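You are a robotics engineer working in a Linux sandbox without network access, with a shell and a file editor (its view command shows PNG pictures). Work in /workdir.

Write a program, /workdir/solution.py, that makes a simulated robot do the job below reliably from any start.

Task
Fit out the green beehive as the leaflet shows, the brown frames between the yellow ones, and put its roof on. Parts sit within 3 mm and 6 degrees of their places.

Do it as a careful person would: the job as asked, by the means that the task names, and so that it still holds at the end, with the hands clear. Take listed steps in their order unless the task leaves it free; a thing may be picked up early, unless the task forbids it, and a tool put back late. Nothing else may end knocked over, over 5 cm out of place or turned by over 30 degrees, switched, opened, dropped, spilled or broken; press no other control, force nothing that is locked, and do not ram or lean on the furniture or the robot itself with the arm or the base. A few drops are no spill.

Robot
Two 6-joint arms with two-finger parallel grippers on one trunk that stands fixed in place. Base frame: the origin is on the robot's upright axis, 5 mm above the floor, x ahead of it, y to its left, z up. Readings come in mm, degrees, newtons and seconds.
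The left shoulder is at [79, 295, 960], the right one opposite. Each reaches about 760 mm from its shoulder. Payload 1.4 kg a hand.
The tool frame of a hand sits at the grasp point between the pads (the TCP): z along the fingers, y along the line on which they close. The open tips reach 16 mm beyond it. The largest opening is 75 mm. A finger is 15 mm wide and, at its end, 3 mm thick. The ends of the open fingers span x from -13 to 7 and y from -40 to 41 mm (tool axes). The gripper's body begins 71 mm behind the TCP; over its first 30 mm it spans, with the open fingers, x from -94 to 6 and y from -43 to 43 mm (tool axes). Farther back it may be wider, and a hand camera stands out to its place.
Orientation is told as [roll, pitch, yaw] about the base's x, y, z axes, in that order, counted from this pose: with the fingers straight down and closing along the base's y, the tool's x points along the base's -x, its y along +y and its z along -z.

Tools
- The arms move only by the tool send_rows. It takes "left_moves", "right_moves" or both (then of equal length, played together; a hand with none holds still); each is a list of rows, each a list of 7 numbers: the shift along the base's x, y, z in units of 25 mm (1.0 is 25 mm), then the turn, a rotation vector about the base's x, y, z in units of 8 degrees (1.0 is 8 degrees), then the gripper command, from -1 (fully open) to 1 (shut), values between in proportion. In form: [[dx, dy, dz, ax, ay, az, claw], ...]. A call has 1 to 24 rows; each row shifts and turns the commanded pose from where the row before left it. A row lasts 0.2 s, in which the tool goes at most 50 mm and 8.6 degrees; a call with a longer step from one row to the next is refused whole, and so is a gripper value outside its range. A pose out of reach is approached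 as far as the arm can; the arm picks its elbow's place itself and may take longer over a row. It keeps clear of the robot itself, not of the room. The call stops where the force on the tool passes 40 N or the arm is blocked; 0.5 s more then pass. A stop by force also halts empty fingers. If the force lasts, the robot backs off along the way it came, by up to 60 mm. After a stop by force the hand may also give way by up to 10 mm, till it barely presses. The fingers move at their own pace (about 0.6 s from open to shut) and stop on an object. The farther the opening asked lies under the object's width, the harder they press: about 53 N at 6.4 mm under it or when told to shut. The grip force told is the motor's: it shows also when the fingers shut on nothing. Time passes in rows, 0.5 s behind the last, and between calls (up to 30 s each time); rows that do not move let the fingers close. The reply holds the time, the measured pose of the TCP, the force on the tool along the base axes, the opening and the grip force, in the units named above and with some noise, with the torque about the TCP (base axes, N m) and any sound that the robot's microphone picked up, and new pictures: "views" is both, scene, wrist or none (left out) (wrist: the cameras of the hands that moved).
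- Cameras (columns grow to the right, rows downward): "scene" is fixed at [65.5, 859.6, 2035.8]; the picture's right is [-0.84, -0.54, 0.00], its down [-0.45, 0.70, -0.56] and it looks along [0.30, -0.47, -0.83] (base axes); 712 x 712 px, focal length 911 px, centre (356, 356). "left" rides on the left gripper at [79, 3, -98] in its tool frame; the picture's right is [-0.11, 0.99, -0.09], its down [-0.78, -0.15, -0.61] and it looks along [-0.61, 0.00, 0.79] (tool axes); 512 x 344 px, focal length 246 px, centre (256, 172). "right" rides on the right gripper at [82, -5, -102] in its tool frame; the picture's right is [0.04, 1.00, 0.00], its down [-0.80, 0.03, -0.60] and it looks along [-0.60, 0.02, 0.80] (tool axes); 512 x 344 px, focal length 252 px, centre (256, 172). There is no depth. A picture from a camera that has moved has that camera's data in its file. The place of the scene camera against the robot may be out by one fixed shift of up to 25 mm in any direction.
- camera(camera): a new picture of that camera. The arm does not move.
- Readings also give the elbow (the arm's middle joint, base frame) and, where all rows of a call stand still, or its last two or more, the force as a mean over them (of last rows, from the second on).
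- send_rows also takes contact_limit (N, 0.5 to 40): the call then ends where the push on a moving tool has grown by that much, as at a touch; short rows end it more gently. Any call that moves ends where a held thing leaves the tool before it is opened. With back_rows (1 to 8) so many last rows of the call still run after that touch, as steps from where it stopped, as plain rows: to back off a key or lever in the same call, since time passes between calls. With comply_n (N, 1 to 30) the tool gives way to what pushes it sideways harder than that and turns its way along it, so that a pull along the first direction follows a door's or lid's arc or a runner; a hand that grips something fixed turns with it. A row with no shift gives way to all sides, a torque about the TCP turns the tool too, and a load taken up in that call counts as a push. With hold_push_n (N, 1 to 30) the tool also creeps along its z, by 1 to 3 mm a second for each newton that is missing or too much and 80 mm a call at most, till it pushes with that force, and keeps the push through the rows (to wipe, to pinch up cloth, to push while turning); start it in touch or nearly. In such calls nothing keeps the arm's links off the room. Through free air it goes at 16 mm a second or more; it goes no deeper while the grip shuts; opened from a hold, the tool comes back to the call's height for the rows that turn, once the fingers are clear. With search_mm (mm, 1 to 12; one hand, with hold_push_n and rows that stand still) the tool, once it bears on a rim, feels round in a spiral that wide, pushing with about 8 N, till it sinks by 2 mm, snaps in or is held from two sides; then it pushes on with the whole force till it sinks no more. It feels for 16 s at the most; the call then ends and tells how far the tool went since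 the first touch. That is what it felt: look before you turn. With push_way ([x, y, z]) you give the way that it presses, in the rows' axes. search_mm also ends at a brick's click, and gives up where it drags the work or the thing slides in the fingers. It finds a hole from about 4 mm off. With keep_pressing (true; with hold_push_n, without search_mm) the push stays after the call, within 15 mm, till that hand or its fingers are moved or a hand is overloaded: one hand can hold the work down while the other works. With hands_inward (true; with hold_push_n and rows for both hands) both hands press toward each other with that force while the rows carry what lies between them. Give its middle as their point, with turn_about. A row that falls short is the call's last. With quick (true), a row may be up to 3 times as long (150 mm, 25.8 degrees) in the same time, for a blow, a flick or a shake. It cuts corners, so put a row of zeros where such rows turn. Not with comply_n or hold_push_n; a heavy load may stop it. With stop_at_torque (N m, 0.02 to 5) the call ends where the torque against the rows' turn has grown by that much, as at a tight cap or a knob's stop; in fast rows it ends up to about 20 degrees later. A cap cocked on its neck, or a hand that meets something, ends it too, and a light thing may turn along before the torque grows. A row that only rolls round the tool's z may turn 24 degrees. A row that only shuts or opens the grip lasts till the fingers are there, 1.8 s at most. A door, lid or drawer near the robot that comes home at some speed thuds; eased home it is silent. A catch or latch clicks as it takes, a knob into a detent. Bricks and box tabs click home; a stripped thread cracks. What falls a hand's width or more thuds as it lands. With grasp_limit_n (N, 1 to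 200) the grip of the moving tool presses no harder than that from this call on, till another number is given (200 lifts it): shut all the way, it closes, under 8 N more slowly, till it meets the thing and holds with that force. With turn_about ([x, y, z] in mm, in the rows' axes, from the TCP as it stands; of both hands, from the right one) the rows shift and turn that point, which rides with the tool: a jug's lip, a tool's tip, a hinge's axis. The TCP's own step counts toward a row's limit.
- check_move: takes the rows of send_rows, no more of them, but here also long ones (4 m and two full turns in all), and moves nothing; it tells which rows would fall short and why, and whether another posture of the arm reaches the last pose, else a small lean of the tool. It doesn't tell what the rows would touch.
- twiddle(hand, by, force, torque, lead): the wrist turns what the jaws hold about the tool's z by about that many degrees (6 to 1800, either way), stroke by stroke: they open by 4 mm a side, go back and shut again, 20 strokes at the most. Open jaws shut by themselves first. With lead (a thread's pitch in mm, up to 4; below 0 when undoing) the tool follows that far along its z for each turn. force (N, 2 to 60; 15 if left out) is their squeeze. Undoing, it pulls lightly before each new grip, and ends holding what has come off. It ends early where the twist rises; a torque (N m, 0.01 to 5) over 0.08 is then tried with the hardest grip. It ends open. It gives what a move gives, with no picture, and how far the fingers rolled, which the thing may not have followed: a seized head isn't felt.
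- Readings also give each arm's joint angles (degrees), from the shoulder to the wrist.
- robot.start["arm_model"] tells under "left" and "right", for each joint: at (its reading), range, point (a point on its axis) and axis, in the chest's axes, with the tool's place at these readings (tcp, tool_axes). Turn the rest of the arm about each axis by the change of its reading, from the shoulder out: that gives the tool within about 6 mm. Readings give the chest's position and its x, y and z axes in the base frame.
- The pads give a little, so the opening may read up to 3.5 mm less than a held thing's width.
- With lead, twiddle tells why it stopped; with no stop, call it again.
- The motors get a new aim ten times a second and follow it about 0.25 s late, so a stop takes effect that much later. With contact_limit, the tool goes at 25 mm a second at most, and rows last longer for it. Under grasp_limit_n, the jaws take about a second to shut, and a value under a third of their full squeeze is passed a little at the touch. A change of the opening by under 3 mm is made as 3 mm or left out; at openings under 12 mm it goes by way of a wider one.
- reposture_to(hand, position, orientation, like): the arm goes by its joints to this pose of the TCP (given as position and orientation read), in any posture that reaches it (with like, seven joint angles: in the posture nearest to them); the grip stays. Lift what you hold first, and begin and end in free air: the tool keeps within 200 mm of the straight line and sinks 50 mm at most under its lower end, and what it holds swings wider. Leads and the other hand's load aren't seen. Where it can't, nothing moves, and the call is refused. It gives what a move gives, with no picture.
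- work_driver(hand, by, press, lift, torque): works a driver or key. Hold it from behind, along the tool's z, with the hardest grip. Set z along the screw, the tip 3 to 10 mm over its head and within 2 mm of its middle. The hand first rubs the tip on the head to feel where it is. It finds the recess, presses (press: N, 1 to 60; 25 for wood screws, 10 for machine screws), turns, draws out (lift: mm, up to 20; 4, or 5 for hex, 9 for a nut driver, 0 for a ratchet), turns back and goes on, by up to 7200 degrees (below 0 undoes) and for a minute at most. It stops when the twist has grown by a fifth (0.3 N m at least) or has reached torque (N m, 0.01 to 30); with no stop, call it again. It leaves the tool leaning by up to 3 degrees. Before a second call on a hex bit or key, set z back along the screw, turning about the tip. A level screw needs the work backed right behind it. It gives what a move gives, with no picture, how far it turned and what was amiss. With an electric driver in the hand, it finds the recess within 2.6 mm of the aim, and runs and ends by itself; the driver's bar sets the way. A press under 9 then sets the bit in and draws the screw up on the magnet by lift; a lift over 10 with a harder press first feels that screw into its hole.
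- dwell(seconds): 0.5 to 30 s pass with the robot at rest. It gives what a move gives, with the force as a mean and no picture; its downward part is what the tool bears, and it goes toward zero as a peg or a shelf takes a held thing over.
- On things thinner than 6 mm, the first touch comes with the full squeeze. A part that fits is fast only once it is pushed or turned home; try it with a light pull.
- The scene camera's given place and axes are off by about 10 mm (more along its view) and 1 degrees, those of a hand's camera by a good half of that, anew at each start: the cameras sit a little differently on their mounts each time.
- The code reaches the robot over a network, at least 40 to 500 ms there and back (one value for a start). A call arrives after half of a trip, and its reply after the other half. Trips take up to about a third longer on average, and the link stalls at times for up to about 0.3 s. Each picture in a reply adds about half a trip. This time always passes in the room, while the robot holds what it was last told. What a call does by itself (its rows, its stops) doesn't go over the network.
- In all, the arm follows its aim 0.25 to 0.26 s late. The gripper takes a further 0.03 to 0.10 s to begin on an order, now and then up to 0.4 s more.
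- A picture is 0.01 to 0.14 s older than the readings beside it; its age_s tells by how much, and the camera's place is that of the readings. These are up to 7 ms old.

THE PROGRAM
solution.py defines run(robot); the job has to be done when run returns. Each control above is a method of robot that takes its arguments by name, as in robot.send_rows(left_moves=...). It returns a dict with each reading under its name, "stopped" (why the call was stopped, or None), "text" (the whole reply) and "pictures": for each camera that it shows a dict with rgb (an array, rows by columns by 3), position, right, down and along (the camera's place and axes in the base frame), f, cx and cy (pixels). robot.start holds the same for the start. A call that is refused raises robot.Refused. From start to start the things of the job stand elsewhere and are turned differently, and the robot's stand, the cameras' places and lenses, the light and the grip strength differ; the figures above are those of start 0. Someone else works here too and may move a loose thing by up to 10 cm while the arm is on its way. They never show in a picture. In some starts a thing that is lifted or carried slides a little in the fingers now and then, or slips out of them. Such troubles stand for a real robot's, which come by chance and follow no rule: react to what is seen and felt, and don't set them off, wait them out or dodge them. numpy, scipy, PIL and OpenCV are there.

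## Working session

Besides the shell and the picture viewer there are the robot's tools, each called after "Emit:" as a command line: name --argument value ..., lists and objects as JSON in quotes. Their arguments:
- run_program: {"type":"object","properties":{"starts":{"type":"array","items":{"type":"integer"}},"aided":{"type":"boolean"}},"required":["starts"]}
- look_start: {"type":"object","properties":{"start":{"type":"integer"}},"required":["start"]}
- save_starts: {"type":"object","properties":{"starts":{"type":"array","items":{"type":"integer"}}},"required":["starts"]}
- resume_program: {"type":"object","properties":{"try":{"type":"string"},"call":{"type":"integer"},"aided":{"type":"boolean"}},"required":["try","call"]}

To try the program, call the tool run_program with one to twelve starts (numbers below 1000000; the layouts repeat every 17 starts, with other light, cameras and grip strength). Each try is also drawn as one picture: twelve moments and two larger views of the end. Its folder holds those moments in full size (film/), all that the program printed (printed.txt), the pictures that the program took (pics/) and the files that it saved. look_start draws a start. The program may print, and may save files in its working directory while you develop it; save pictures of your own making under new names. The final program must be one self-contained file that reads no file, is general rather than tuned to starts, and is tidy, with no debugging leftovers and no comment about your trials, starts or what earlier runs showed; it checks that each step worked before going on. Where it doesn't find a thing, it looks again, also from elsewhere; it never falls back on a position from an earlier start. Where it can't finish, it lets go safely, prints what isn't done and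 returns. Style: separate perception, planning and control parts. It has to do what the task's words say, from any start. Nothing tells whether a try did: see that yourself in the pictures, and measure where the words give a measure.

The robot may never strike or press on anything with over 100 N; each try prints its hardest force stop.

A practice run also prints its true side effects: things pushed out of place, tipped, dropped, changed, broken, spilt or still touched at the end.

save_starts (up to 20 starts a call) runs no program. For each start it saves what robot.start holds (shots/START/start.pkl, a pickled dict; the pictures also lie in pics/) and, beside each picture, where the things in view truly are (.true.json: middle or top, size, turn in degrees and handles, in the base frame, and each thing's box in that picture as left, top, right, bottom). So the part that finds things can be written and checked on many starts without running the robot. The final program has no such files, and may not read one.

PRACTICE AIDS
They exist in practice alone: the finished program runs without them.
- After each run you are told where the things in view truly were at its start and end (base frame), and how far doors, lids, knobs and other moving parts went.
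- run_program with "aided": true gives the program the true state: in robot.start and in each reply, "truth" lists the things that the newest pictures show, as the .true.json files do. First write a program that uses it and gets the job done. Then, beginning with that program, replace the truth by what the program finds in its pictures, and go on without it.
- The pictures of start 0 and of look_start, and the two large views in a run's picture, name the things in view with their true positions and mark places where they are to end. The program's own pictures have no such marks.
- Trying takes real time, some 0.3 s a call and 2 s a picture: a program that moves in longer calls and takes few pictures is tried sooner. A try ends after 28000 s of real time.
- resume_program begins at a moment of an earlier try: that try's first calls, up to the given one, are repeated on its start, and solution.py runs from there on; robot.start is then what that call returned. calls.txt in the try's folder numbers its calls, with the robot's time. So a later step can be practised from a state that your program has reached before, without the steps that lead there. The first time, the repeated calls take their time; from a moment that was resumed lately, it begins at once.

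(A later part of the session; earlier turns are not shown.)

View /workdir/tmp/m0.png

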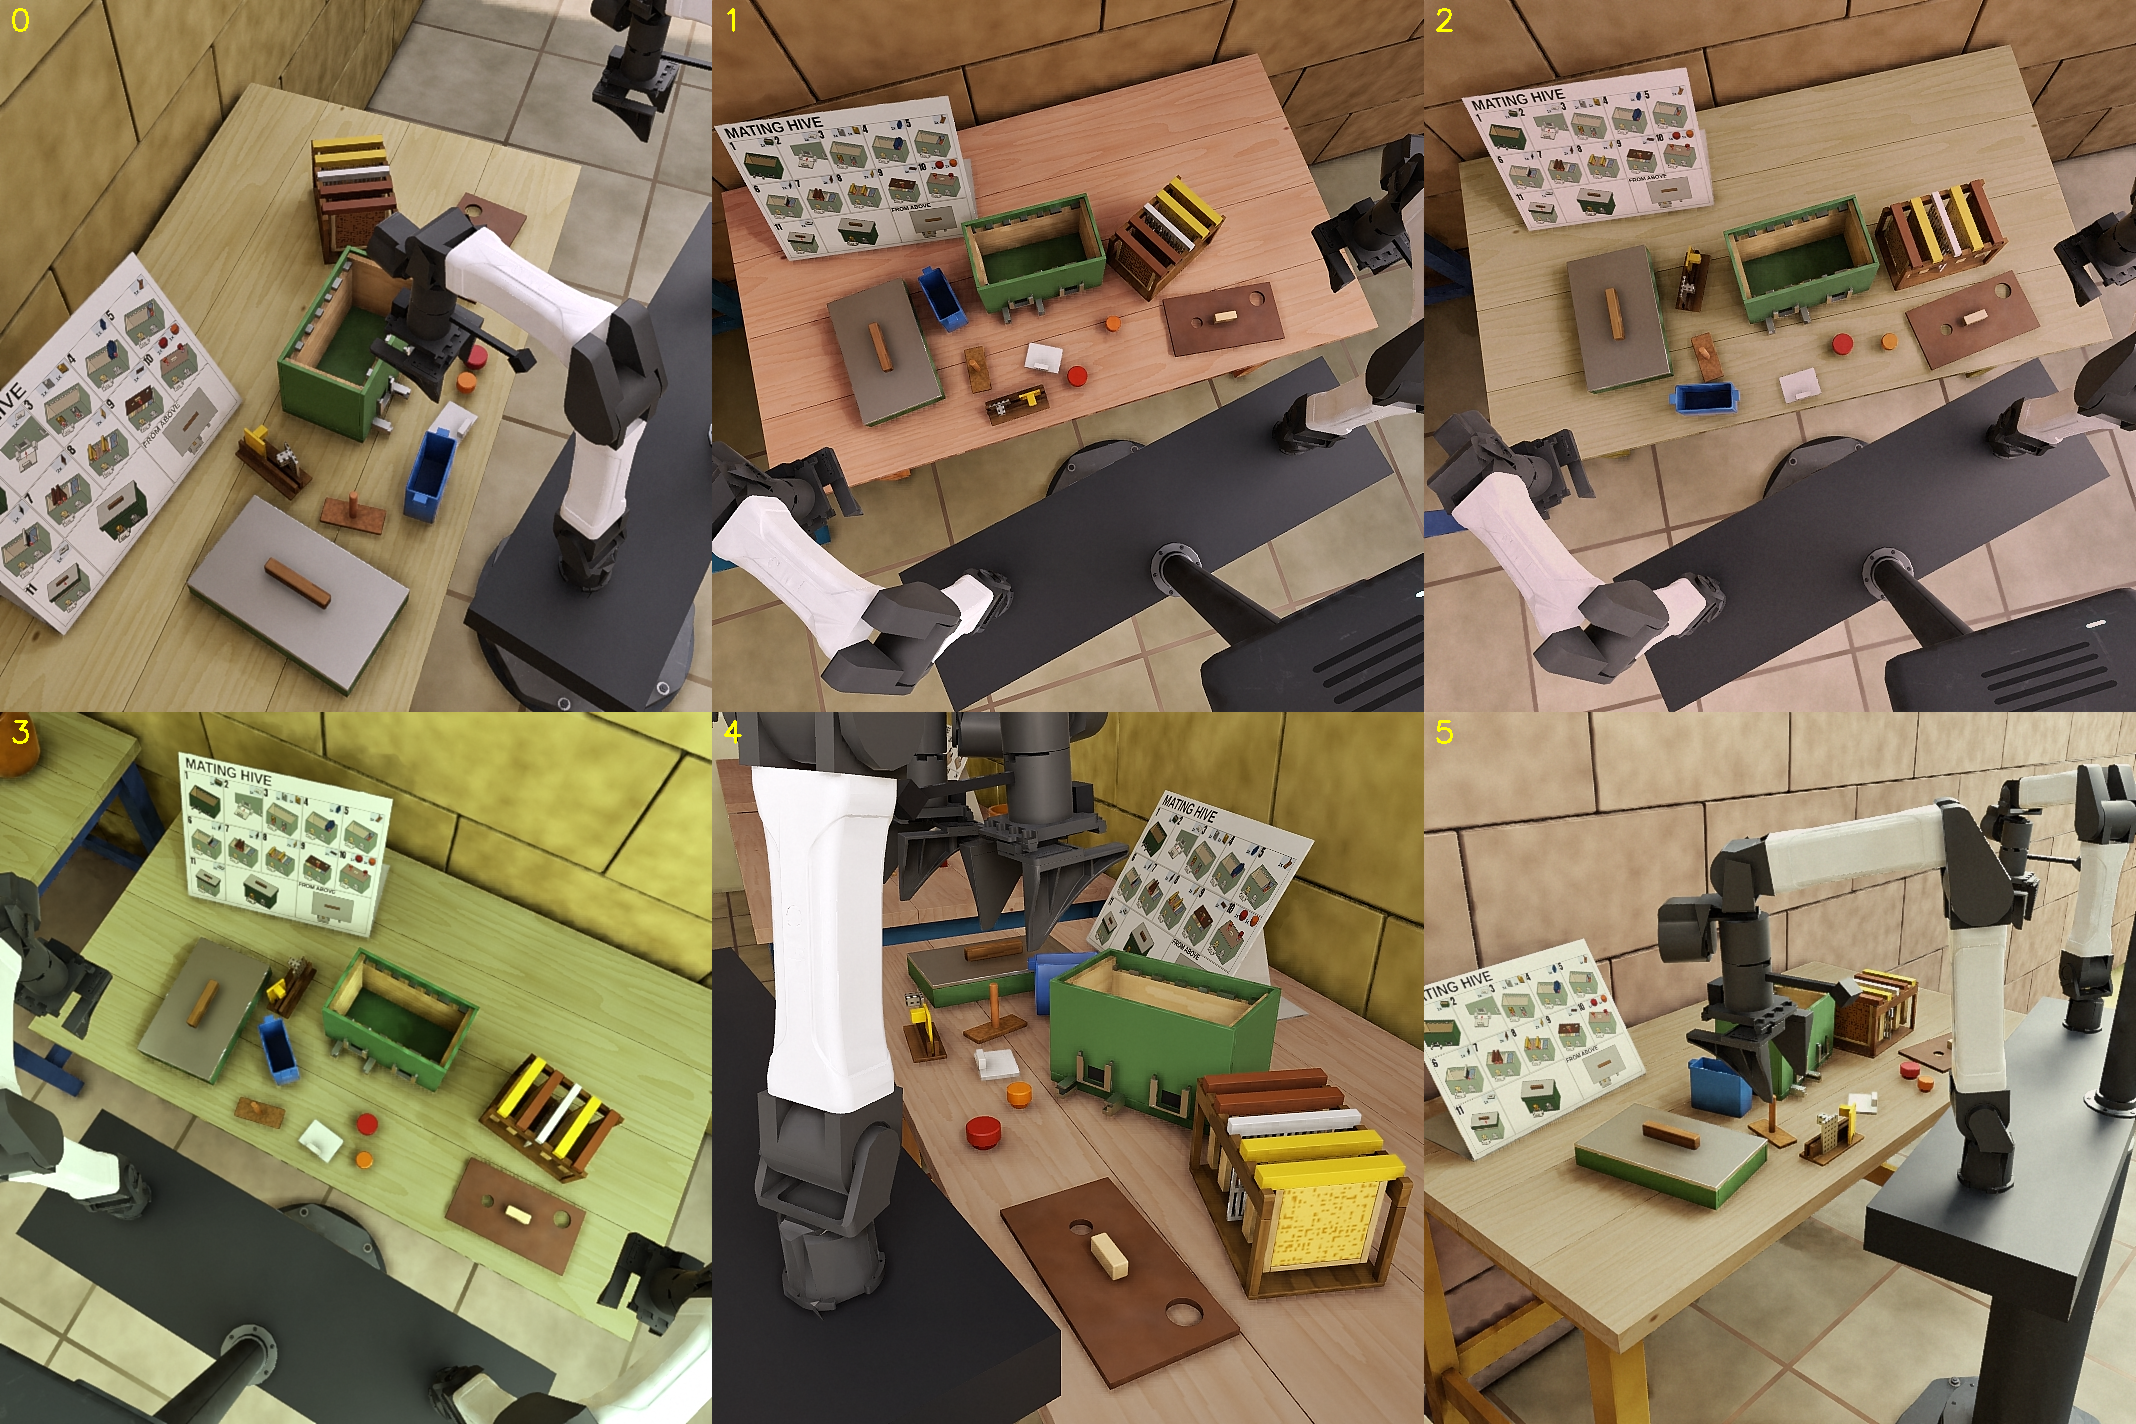

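View /workdir/tmp/m1.png

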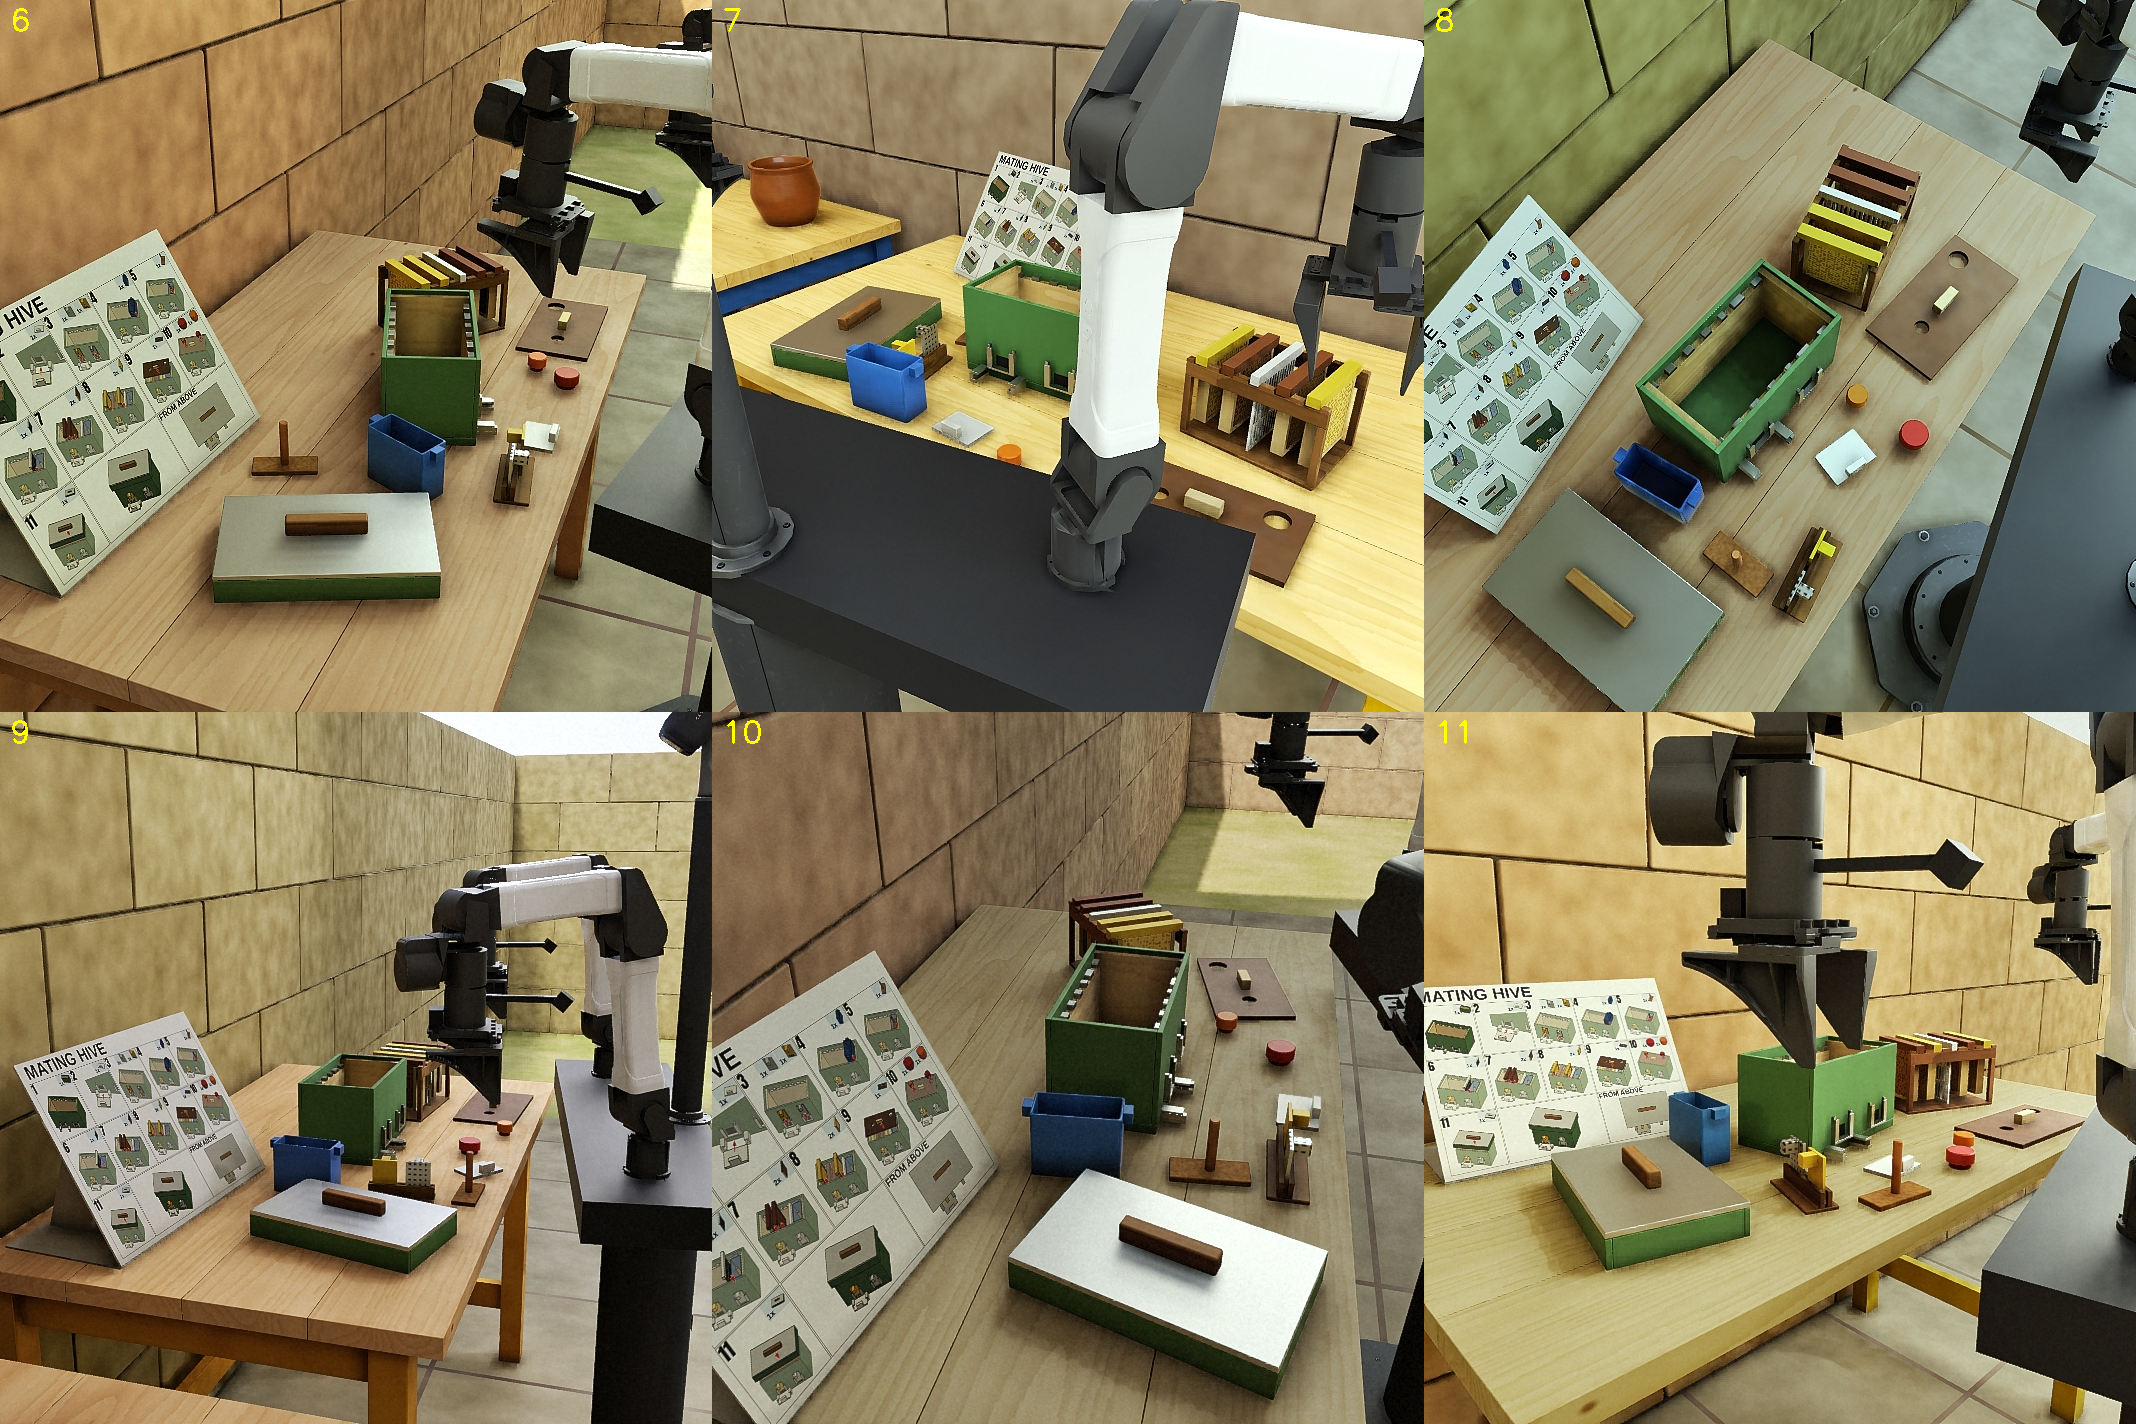

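View /workdir/tmp/m2.png

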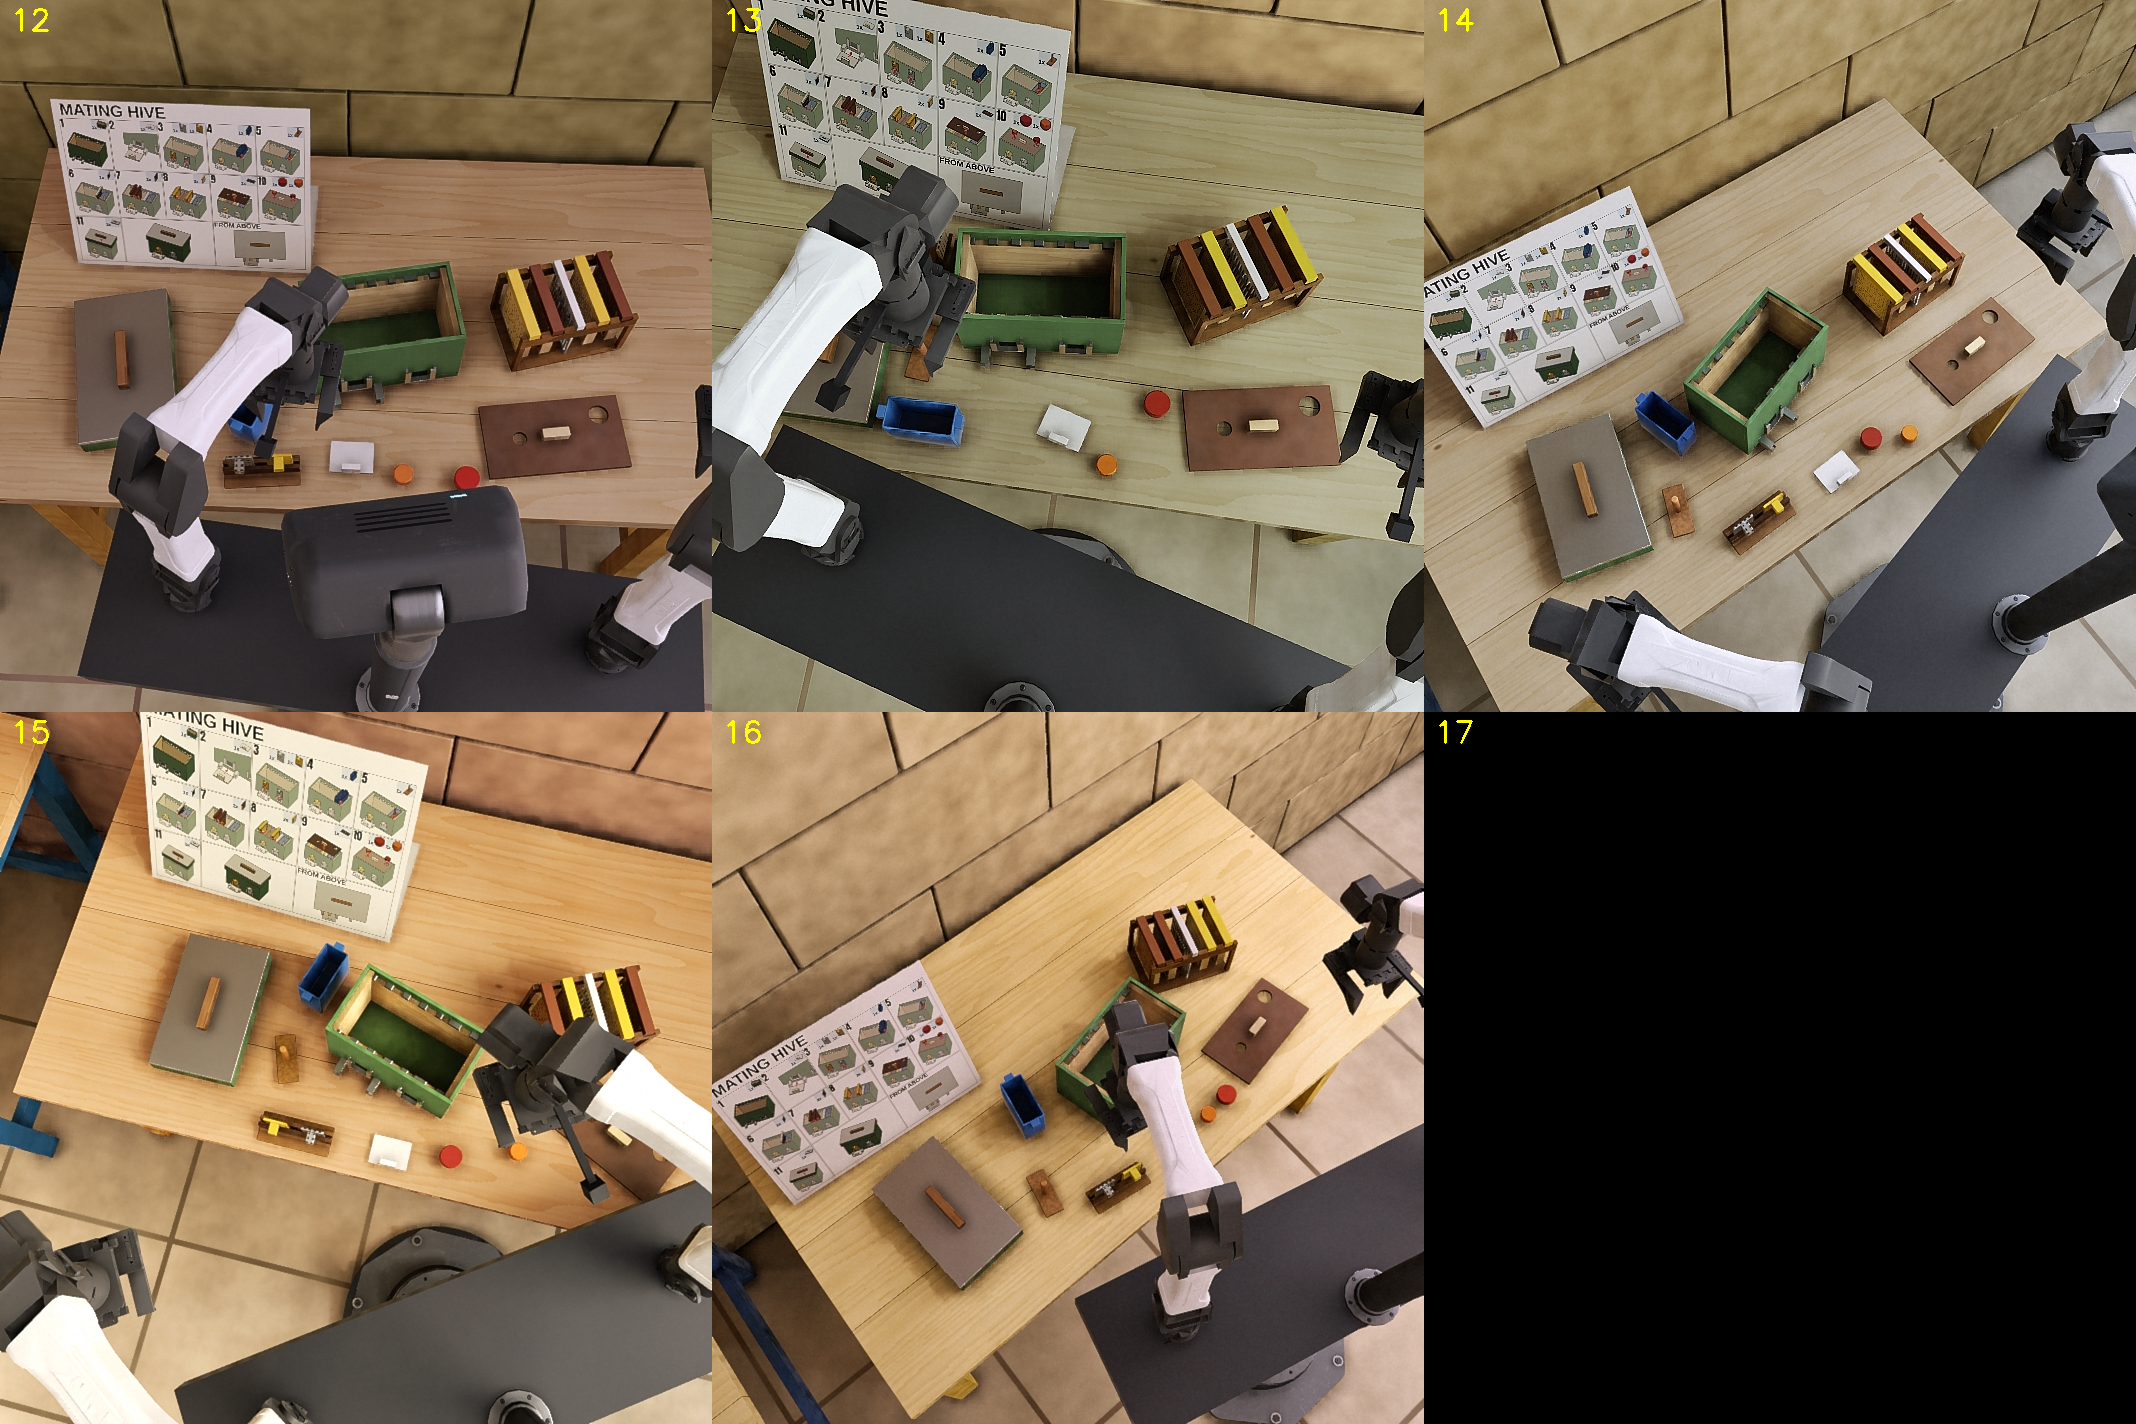

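Emit:
look_start --start 4

```text
time: 0.0
left_position: [306.2, 133.5, 1002.3]
left_orientation: [-1.1, -0.7, -0.3]
left_force: [0.2, -0.4, -0.1]
left_torque: [-0.01, -0.05, -0.02]
left_finger_gap: 75.0
left_grip_force: 0.0
left_joint angles: [29.5, 12.9, 0.0, 85.0, 81.0, 89.3, 29.3]
left_elbow: [128.9, 260.9, 1216.9]
right_position: [300.4, -146.7, 1028.6]
right_orientation: [0.2, -0.6, 0.2]
right_force: [-0.6, -0.1, -0.9]
right_torque: [-0.01, -0.01, -0.01]
right_finger_gap: 75.0
right_grip_force: 0.1
right_joint angles: [28.4, 11.7, 0.0, 80.5, 87.2, 90.1, 28.1]
right_elbow: [124.0, -265.0, 1218.9]
chest position: [-0.1, -0.0, 960.0]
chest axes: [[1.0, 0.0, 0.0], [0.0, 1.0, 0.0], [0.0, 0.0, 1.0]]
pictures: runs/002_start4/pics/000_scene.png, runs/002_start4/pics/000_right.png, runs/002_start4/pics/000_left.png
```

View /workdir/runs/002_start4/pics/000_scene.png

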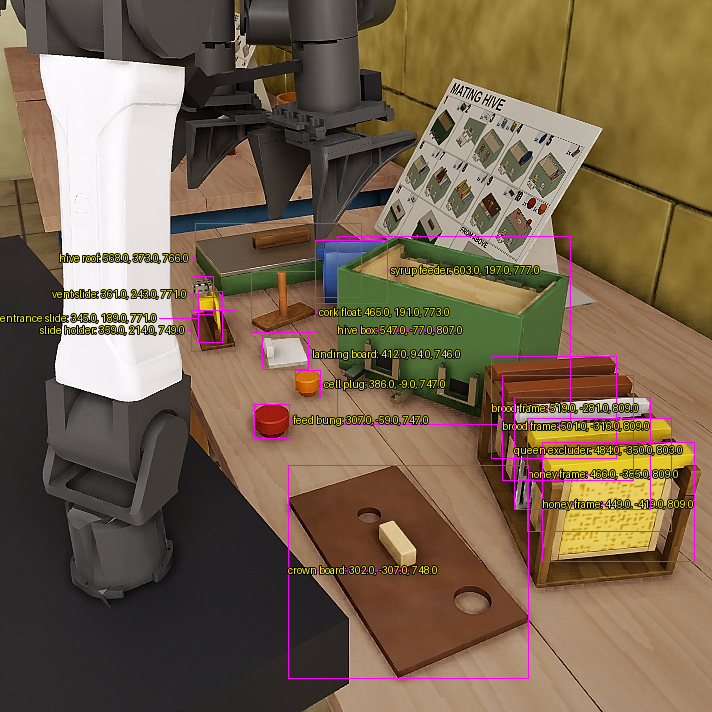

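```bash
cd /workdir && python3 -c "
import cv2, numpy as np
im=cv2.imread('shots/13/pics/000_scene.png')
a=cv2.resize(im[0:240,40:370],None,fx=4,fy=4,interpolation=cv2.INTER_CUBIC)
cv2.imwrite('tmp/a.png',a)
"; ls runs; ls -R runs/002_start4; pip list 2>/dev/null | head -80; which gcc g++ cc
```

```text
002_start4
runs/002_start4:
pics

runs/002_start4/pics:
000_left.json
000_left.png
000_right.json
000_right.png
000_scene.json
000_scene.pngwhich: no gcc in (/usr/local/sbin:/usr/local/bin:/usr/sbin:/usr/bin:/sbin:/bin)
which: no g++ in (/usr/local/sbin:/usr/local/bin:/usr/sbin:/usr/bin:/sbin:/bin)
which: no cc in (/usr/local/sbin:/usr/local/bin:/usr/sbin:/usr/bin:/sbin:/bin)
```

View /workdir/tmp/a.png

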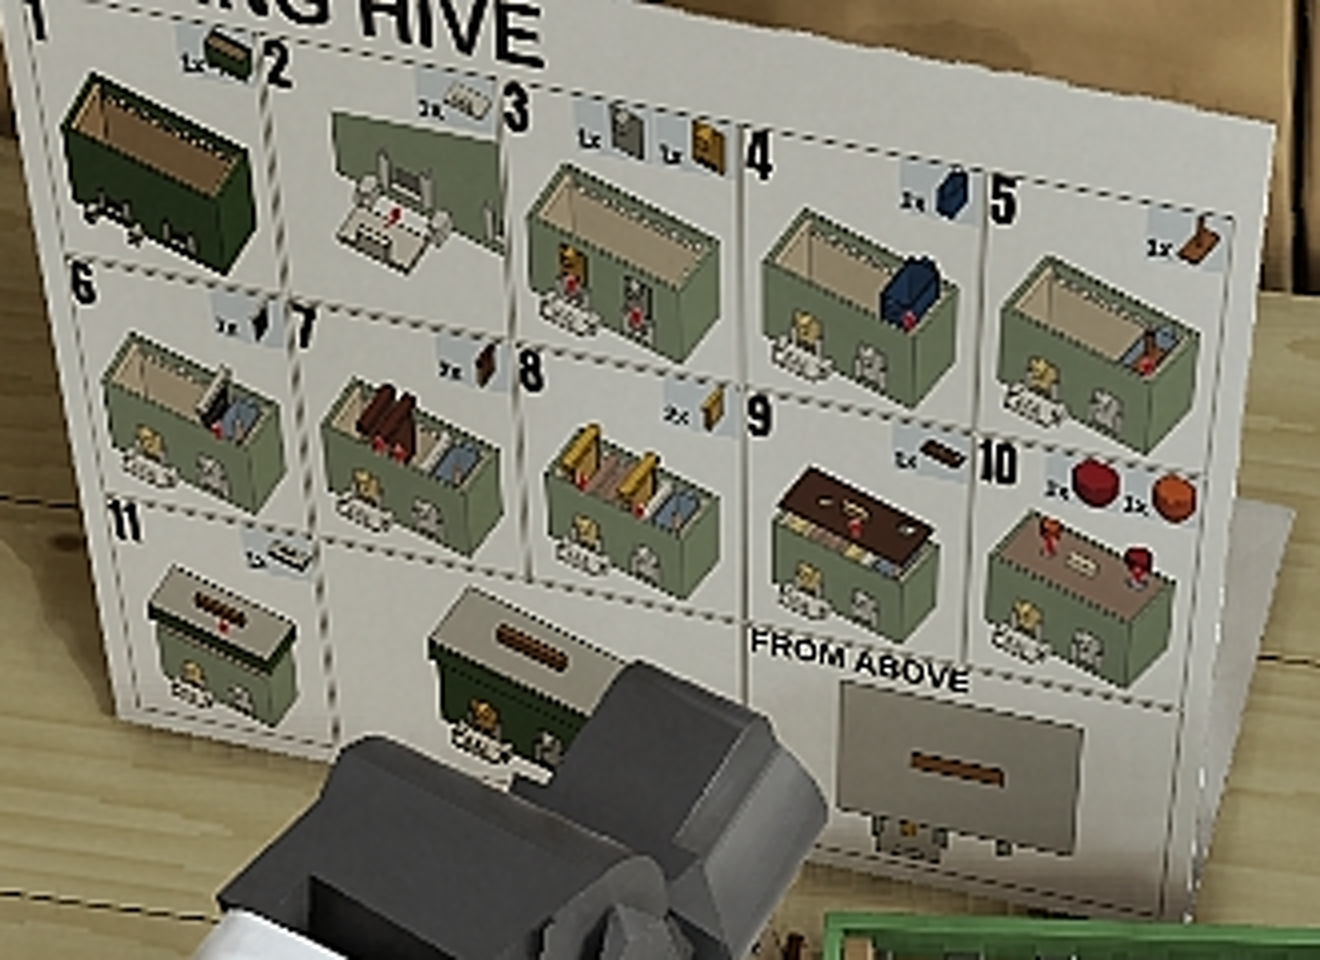

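```bash
mkdir -p /workdir/dev && cd /workdir
python3 - <<'EOF'
import pickle, numpy as np
from scipy.spatial.transform import Rotation as Ro
np.set_printoptions(precision=3,suppress=True)
for s in [0,3,13,16]:
  d=pickle.load(open(f'/workdir/shots/{s}/start.pkl','rb'))
  for h in ['left','right']:
    m=d['arm_model'][h]
    P=np.array(m['point']);A=np.array(m['axis']);at=np.array(m['at'])
    tcp=np.array(m['tcp']);R=np.array(m['tool_axes']).T
    q=np.array([0,0,0,90,90,90,0.])
    for j in range(7):
        if j==2: continue
        r=Ro.from_rotvec(A[j]/np.linalg.norm(A[j])*np.radians(q[j]-at[j])).as_matrix()
        P[j+1:]=(P[j+1:]-P[j])@r.T+P[j];A[j+1:]=A[j+1:]@r.T
        tcp=r@(tcp-P[j])+P[j];R=r@R
    print(s,h,P[[0,1,3,4,5,6]].ravel(),tcp,R.ravel())
    Rr=Ro.from_euler('xyz',d[h+'_orientation'],degrees=True).as_matrix()@np.diag([-1,1,-1])
    p=d['pictures'][h]
    print('   cam',Rr.T@(p['position']-d[h+'_position']),Rr.T@p['along'],Rr.T@p['right'],p['f'],p['rgb'].shape)
EOF
```

```text
0 left [ 60.    300.    -40.9    79.985 299.956   0.     79.961 299.93  264.009
 324.96  300.    323.992 364.475 300.032 250.008 324.977 299.995 214.688] [281.045 299.973  83.69 ] [-1.  0. -0.  0.  1. -0.  0. -0. -1.]
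   cam [ 79.592   3.482 -97.26 ] [-0.615  0.     0.789] [-0.114  0.99  -0.089] 246.0 (344, 512, 3)
0 right [  60.    -300.     -40.9     79.958 -299.981    0.      79.968 -299.945
  264.026  324.911 -299.961  324.037  364.471 -299.977  250.     324.98
 -300.058  214.732] [ 281.022 -300.012   83.739] [-1. -0.  0.  0.  1. -0. -0. -0. -1.]
   cam [  81.662   -4.996 -101.734] [-0.601  0.024  0.799] [0.041 0.999 0.001] 251.7 (344, 512, 3)
3 left [ 60.    300.    -40.9    80.006 300.025   0.     79.97  299.983 263.955
 324.985 299.983 323.984 364.47  299.942 249.961 324.959 299.94  214.675] [280.887 300.017  83.656] [-1.  0. -0.  0.  1. -0.  0. -0. -1.]
   cam [  84.973    2.911 -103.268] [-0.543 -0.114  0.832] [-0.154  0.987  0.034] 253.3 (344, 512, 3)
3 right [  60.    -300.     -40.9     79.994 -299.996    0.      79.996 -299.97
  264.047  325.004 -299.994  323.988  364.508 -299.981  250.005  324.984
 -299.956  214.683] [ 280.973 -299.961   83.717] [-1. -0.  0. -0.  1.  0. -0.  0. -1.]
   cam [  80.452   -5.569 -103.836] [-0.622  0.119  0.774] [ 0.079  0.993 -0.089] 239.5 (344, 512, 3)
13 left [ 60.    300.    -40.9    79.956 299.948   0.     79.99  299.999 264.002
 325.012 299.955 324.027 364.508 299.971 250.045 325.038 300.056 214.72 ] [281.007 300.052  83.756] [-1.  0. -0.  0.  1.  0.  0.  0. -1.]
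   cam [  79.649    9.273 -102.177] [-0.623 -0.014  0.782] [-0.118  0.99  -0.076] 271.0 (344, 512, 3)
13 right [  60.    -300.     -40.9     80.    -300.006    0.      80.02  -299.938
  264.035  325.006 -299.998  323.987  364.524 -300.008  250.018  324.992
 -300.039  214.675] [ 280.966 -300.014   83.754] [-1.  0. -0.  0.  1.  0. -0.  0. -1.]
   cam [  84.014   -1.702 -102.695] [-0.657  0.02   0.754] [0.051 0.999 0.018] 246.8 (344, 512, 3)
16 left [ 60.    300.    -40.9    79.947 300.002   0.     79.999 299.931 264.
 325.011 299.936 324.047 364.451 300.017 249.968 325.012 300.005 214.743] [280.999 300.043  83.702] [-1. -0. -0. -0.  1.  0.  0.  0. -1.]
   cam [ 80.526  12.009 -99.718] [-0.564 -0.03   0.825] [-0.038  0.999  0.01 ] 241.9 (344, 512, 3)
16 right [  60.    -300.     -40.9     80.001 -299.929    0.      79.988 -299.983
  263.947  324.975 -299.947  323.953  364.476 -300.011  249.988  324.998
 -300.054  214.63 ] [ 281.007 -300.054   83.634] [-1.  0. -0.  0.  1.  0.  0.  0. -1.]
   cam [  78.49    -0.893 -102.048] [-0.607  0.031  0.794] [0.137 0.988 0.066] 238.8 (344, 512, 3)
```

```bash
cd /workdir && cat > dev/base0.py <<'EOF'
import pickle, time
import numpy as np
from scipy.spatial.transform import Rotation as Ro
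np.set_printoptions(precision=2, suppress=True, linewidth=160)
DOWN = np.diag([-1.0, 1.0, -1.0])
SIDE = {'left': 1.0, 'right': -1.0}
def rx(a):
    c, s = np.cos(a), np.sin(a); return np.array([[1, 0, 0], [0, c, -s], [0, s, c]])
def ry(a):
    c, s = np.cos(a), np.sin(a); return np.array([[c, 0, s], [0, 1, 0], [-s, 0, c]])
def rz(a):
    c, s = np.cos(a), np.sin(a); return np.array([[c, -s, 0], [s, c, 0], [0, 0, 1]])
def from_reading(hand, a):
    s = SIDE[hand]
    return np.radians([-s * a[0], a[1], a[3], a[4], s * (a[5] - 90), s * a[6]])
def fk(hand, q, full=False):
    p0 = np.array([60, 300 * SIDE[hand], 960.0]); R0 = rz(q[0])
    p1 = p0 + R0 @ [20, 0, 0]; R1 = R0 @ ry(q[1])
    p2 = p1 + R1 @ [0, 0, 264]; R2 = R1 @ ry(q[2])
    p3 = p2 + R2 @ [-60, 0, 245]; R3 = R2 @ ry(q[3])
    p4 = p3 + R3 @ [0, 0, 74]; R4 = R3 @ rx(-q[4])
    R5 = R4 @ rz(-q[5]); p5 = p4 + R5 @ [44, 0, 166.3]
    if full:
        return [p0, p1, p2, p3, p4, p4, p5], [np.array([0, 0, 1.]), R0[:, 1], R0[:, 1], R0[:, 1], -R3[:, 0], -R4[:, 2]], [R0, R1, R2, R3, R4, R5]
    return p5, R5
def ik(hand, p, R):
    w = p - R @ [44, 0, 166.3] - [60, 300 * SIDE[hand], 960.0]
    q0 = np.arctan2(w[1], w[0]); L = rz(-q0) @ R
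    pitch = np.arctan2(L[0, 2], L[2, 2]) % (2 * np.pi)
    r = np.hypot(w[0], w[1]) - 20 - 74 * np.sin(pitch); z = w[2] - 74 * np.cos(pitch)
    l2 = np.hypot(60, 245); c = (r * r + z * z - 264 ** 2 - l2 ** 2) / (2 * 264 * l2)
    if abs(c) > 1: return None
    e = np.arccos(c)
    q1 = np.arctan2(r, z) - np.arctan2(l2 * np.sin(e), 264 + l2 * c)
    q2 = e + np.arctan2(60, 245); q3 = pitch - q1 - q2
    M = ry(-pitch) @ L
    q4 = np.arctan2(M[1, 2], M[2, 2]); q5 = np.arctan2(M[0, 1], M[0, 0])
    q = np.array([q0, q1, q2, q3, q4, q5]); d = np.degrees(q)
    if (d < [-145, -86, 22, -86, -86, -116]).any() or (d > [145, 116, 173, 86, 86, 116]).any(): return None
    return q
def pose_of(r, hand):
    return np.array(r[hand + '_position']), Ro.from_euler('xyz', r[hand + '_orientation'], degrees=True).as_matrix() @ DOWN
def ori(yaw, tilt, roll=0):
    return rz(np.radians(yaw)) @ ry(-np.radians(tilt)) @ DOWN @ rz(np.radians(roll))
EOF
python3 - <<'EOF'
import sys; sys.path.insert(0,'/workdir/dev')
from base0 import *
for s in [0,4,13]:
  d=pickle.load(open(f'/workdir/shots/{s}/start.pkl','rb'))
  for h in SIDE:
    q=from_reading(h,d[h+'_joint angles']); p,R=fk(h,q); p2,R2=pose_of(d,h)
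    print(p-p2,np.degrees(Ro.from_matrix(R@R2.T).as_rotvec()),np.degrees(ik(h,p2,R2)-q) if ik(h,p2,R2) is not None else None)
EOF
cat dev/base0.py > solution.py; cat >> solution.py <<'EOF'
def run(robot):
    import os
    print(os.getcwd(), os.cpu_count())
    print(robot.start['truth'][0] if 'truth' in robot.start else None)
    def show(tag, r):
        print(tag, 't', r['time'], r['left_position'], r['left_orientation'], r['left_force'], r['left_torque'], r['left_finger_gap'], r['left_joint angles'], r['stopped'], 'real', round(time.time() - t0, 1))
    t0 = time.time()
    show('start', robot.start)
    r = robot.send_rows(left_moves=[[0, 0, 0, 0, 0, 0, -1]]); show('still', r); print(r['text']); print(r.keys())
    r = robot.send_rows(left_moves=[[0, 0, 0, 0, 0, 0, -1]] * 3); show('still', r)
    r = robot.send_rows(left_moves=[[1, 0, 0, 0, 0, 0, -1]] * 4); show('x+100', r)
    for i in range(3):
        r = robot.send_rows(left_moves=[[0, 0, 0, 0, 0, 0, -1]] * 2); show('still', r)
    for ax in range(3):
        for sg in (1, -1):
            for i in range(8):
                m = [0, 0, 0, 0, 0, 0, -1]; m[ax] = sg * 0.04 * 2
                r = robot.send_rows(left_moves=[m]); show('ax%d %+d' % (ax, 2 * sg), r)
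    for ax in range(3, 6):
        for sg in (1, -1):
            for i in range(5):
                m = [0, 0, 0, 0, 0, 0, -1]; m[ax] = sg * 0.125
                r = robot.send_rows(left_moves=[m]); show('ax%d %+d' % (ax, sg), r)
    r = robot.camera(camera='left'); show('cam', r) if 'left_position' in r else print(r.keys())
    print(r['text'])
    r = robot.camera(camera='scene'); print(time.time() - t0)
    r = robot.dwell(seconds=1); show('dwell', r)
    r = robot.send_rows(left_moves=[[0, 0, 0, 0, 0, 0, 0]], views='wrist'); show('half', r)
    r = robot.send_rows(left_moves=[[0, 0, 0, 0, 0, 0, 1]], views='wrist'); show('shut', r)
    print(r['text'])
    print(robot.check_move(left_moves=[[20, 0, 0, 0, 0, 0, 1]])['text'])
    t = time.process_time(); a = np.random.rand(1000, 1000); b = a @ a; print('cpu', time.process_time() - t)
EOF
```

```text
[-0.45  0.17  0.34] [ 0.02  0.03 -0.  ] [-0.01  0.07 -0.01 -0.09 -0.01  0.01]
[-0.13 -0.26 -0.1 ] [-0.01  0.01  0.  ] [ 0.05  0.01 -0.03  0.02  0.01 -0.05]
[-0.09  0.18  0.08] [-0.05  0.08  0.1 ] [-0.07  0.    0.   -0.05  0.08 -0.03]
[ 0.02 -0.07 -0.26] [-0.01  0.02  0.1 ] None
[ 0.03  0.12 -0.51] [0.06 0.07 0.  ] [ 0.01 -0.06 -0.07  0.06 -0.06 -0.01]
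[ 0.22 -0.3   0.  ] [-0.   -0.11 -0.  ] [ 0.04  0.06 -0.06  0.12  0.   -0.04]
```

Emit:
run_program --starts '[0]' --aided true

```text
start 0: the program ran to its end; ended at 77 s after 90 calls; force stops 0; side effects: none; picture: runs/003_start0/film.png
truly, at the start (base frame, mm): hive box middle [517.0, 131.0, 809.0], turned -81.0 degrees; honey frame middle [744.0, -174.0, 810.0], turned -49.0 degrees; brood frame middle [667.0, -84.0, 810.0], turned 131.0 degrees; brood frame middle [693.0, -114.0, 810.0], turned -49.0 degrees; honey frame middle [770.0, -204.0, 810.0], turned -49.0 degrees; queen excluder middle [719.0, -144.0, 805.0], turned 131.0 degrees; syrup feeder middle [315.0, 261.0, 778.0], turned -166.0 degrees; cork float middle [387.0, 362.0, 774.0], turned -70.0 degrees; crown board middle [502.0, -210.0, 748.0], turned -85.0 degrees; cell plug middle [358.0, 66.0, 748.0], turned -65.0 degrees; feed bung middle [371.0, 12.0, 748.0], turned -106.0 degrees; hive roof middle [384.0, 508.0, 767.0], turned 0.0 degrees; entrance slide middle [567.0, 350.0, 772.0], turned -8.0 degrees; vent slide middle [511.0, 360.0, 772.0], turned 152.0 degrees; landing board middle [340.0, 141.0, 746.0], turned -91.0 degrees; slide holder middle [538.0, 360.0, 750.0], turned -8.0 degrees
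truly, at the end (base frame, mm): hive box middle [517.0, 131.0, 809.0], turned -81.0 degrees; honey frame middle [744.0, -174.0, 810.0], turned -49.0 degrees; brood frame middle [667.0, -84.0, 810.0], turned 131.0 degrees; brood frame middle [693.0, -114.0, 810.0], turned -49.0 degrees; honey frame middle [770.0, -204.0, 810.0], turned -49.0 degrees; queen excluder middle [719.0, -144.0, 805.0], turned 131.0 degrees; syrup feeder middle [315.0, 261.0, 778.0], turned -166.0 degrees; cork float middle [387.0, 362.0, 774.0], turned -70.0 degrees; crown board middle [502.0, -210.0, 748.0], turned -85.0 degrees; cell plug middle [358.0, 66.0, 748.0], turned -65.0 degrees; feed bung middle [371.0, 12.0, 748.0], turned -106.0 degrees; hive roof middle [384.0, 508.0, 767.0], turned 0.0 degrees; entrance slide middle [567.0, 350.0, 772.0], turned -8.0 degrees; vent slide middle [511.0, 360.0, 772.0], turned 152.0 degrees; landing board middle [340.0, 141.0, 746.0], turned -91.0 degrees; slide holder middle [538.0, 360.0, 750.0], turned -8.0 degrees
 25.8, 0.0, 69.9, 82.9, 89.3, 14.2] None real 33.9
ax5 +1 t 68.5 [399.1, 220.1, 992.3] [-1.0, -1.4, 4.4] [1.2, -0.4, 0.6] [0.0, 0.04, -0.04] 75.0 [11.1, 25.6, 0.0, 70.0, 82.8, 89.4, 15.5] None real 34.3
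ax5 -1 t 69.3 [399.1, 220.7, 992.5] [-0.9, -1.4, 4.0] [2.5, 0.0, 0.4] [-0.03, 0.01, 0.03] 75.0 [11.0, 25.6, 0.0, 70.0, 82.8, 89.5, 15.0] None real 34.6
ax5 -1 t 70.2 [399.0, 221.2, 992.6] [-0.9, -1.4, 3.5] [1.9, -0.6, 0.2] [0.02, 0.04, 0.04] 75.0 [11.0, 25.6, 0.0, 70.0, 82.8, 89.5, 14.5] None real 35.0
ax5 -1 t 71.0 [399.1, 221.5, 992.3] [-0.9, -1.4, 2.5] [0.4, -0.5, -0.2] [-0.07, 0.0, 0.06] 75.0 [11.1, 25.7, 0.0, 70.0, 82.8, 89.5, 13.6] None real 35.4
ax5 -1 t 71.8 [399.1, 222.3, 992.6] [-0.9, -1.5, 1.4] [1.9, 0.5, -0.1] [0.0, 0.01, 0.07] 75.0 [11.1, 25.6, 0.0, 70.0, 82.8, 89.4, 12.5] None real 35.8
ax5 -1 t 72.7 [398.8, 221.9, 992.4] [-0.8, -1.5, 0.3] [1.7, 0.2, 0.6] [-0.01, 0.03, 0.01] 75.0 [11.3, 25.7, 0.0, 70.0, 82.8, 89.5, 11.6] None real 36.4
dict_keys(['stopped', 'text', 'taken', 'truth', 'pictures'])
taken
37.50714087486267
dwell t 74.7 [398.9, 222.2, 992.5] [-0.8, -1.5, 0.4] [1.9, -0.6, 0.8] [-0.03, 0.01, -0.02] 75.0 [11.2, 25.6, 0.0, 70.0, 82.8, 89.5, 11.6] None real 38.2
half t 75.8 [398.9, 222.1, 992.5] [-0.8, -1.5, 0.4] [1.4, 0.0, -0.1] [0.0, 0.03, 0.01] 38.0 [11.2, 25.7, 0.0, 70.0, 82.8, 89.5, 11.6] None real 39.0
shut t 76.9 [398.9, 222.4, 992.5] [-0.8, -1.5, 0.3] [1.3, -0.1, 0.4] [-0.01, 0.03, 0.03] 0.0 [11.2, 25.6, 0.0, 70.0, 82.8, 89.5, 11.5] None real 39.7
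time: 76.9
left_position: [398.9, 222.4, 992.5]
left_orientation: [-0.8, -1.5, 0.3]
left_force: [1.3, -0.1, 0.4]
left_mean force: [1.39, -0.12, 0.74]
left_torque: [-0.01, 0.03, 0.03]
left_finger_gap: 0.0
left_grip_force: 40.7
left_joint angles: [11.2, 25.6, 0.0, 70.0, 82.8, 89.5, 11.5]
left_elbow: [192.0, 274.1, 1198.0]
right_position: [298.5, -401.9, 999.9]
right_orientation: [-0.2, 0.6, -0.1]
right_force: [0.9, 0.3, -0.2]
right_mean force: [0.17, 0.17, 0.08]
right_torque: [-0.01, 0.0, -0.02]
right_finger_gap: 75.0
right_grip_force: 0.1
right_joint angles: [-19.6, 6.7, 0.0, 93.1, 80.7, 90.4, -19.5]
right_elbow: [107.8, -317.0, 1222.0]
left joints allow a turn about the tool's z of: [130.0, -110.0]
chest position: [0.0, 0.1, 960.0]
chest axes: [[1.0, 0.0, 0.0], [0.0, 1.0, 0.0], [0.0, 0.0, 1.0]]
left hand would fall short: row 1 (row 1: joint 4 at its end (1 is at the shoulder); short by 462.0 mm and 0.0 degrees; no clear posture reaches the last pose from here)
cpu 0.03226551499999997
```

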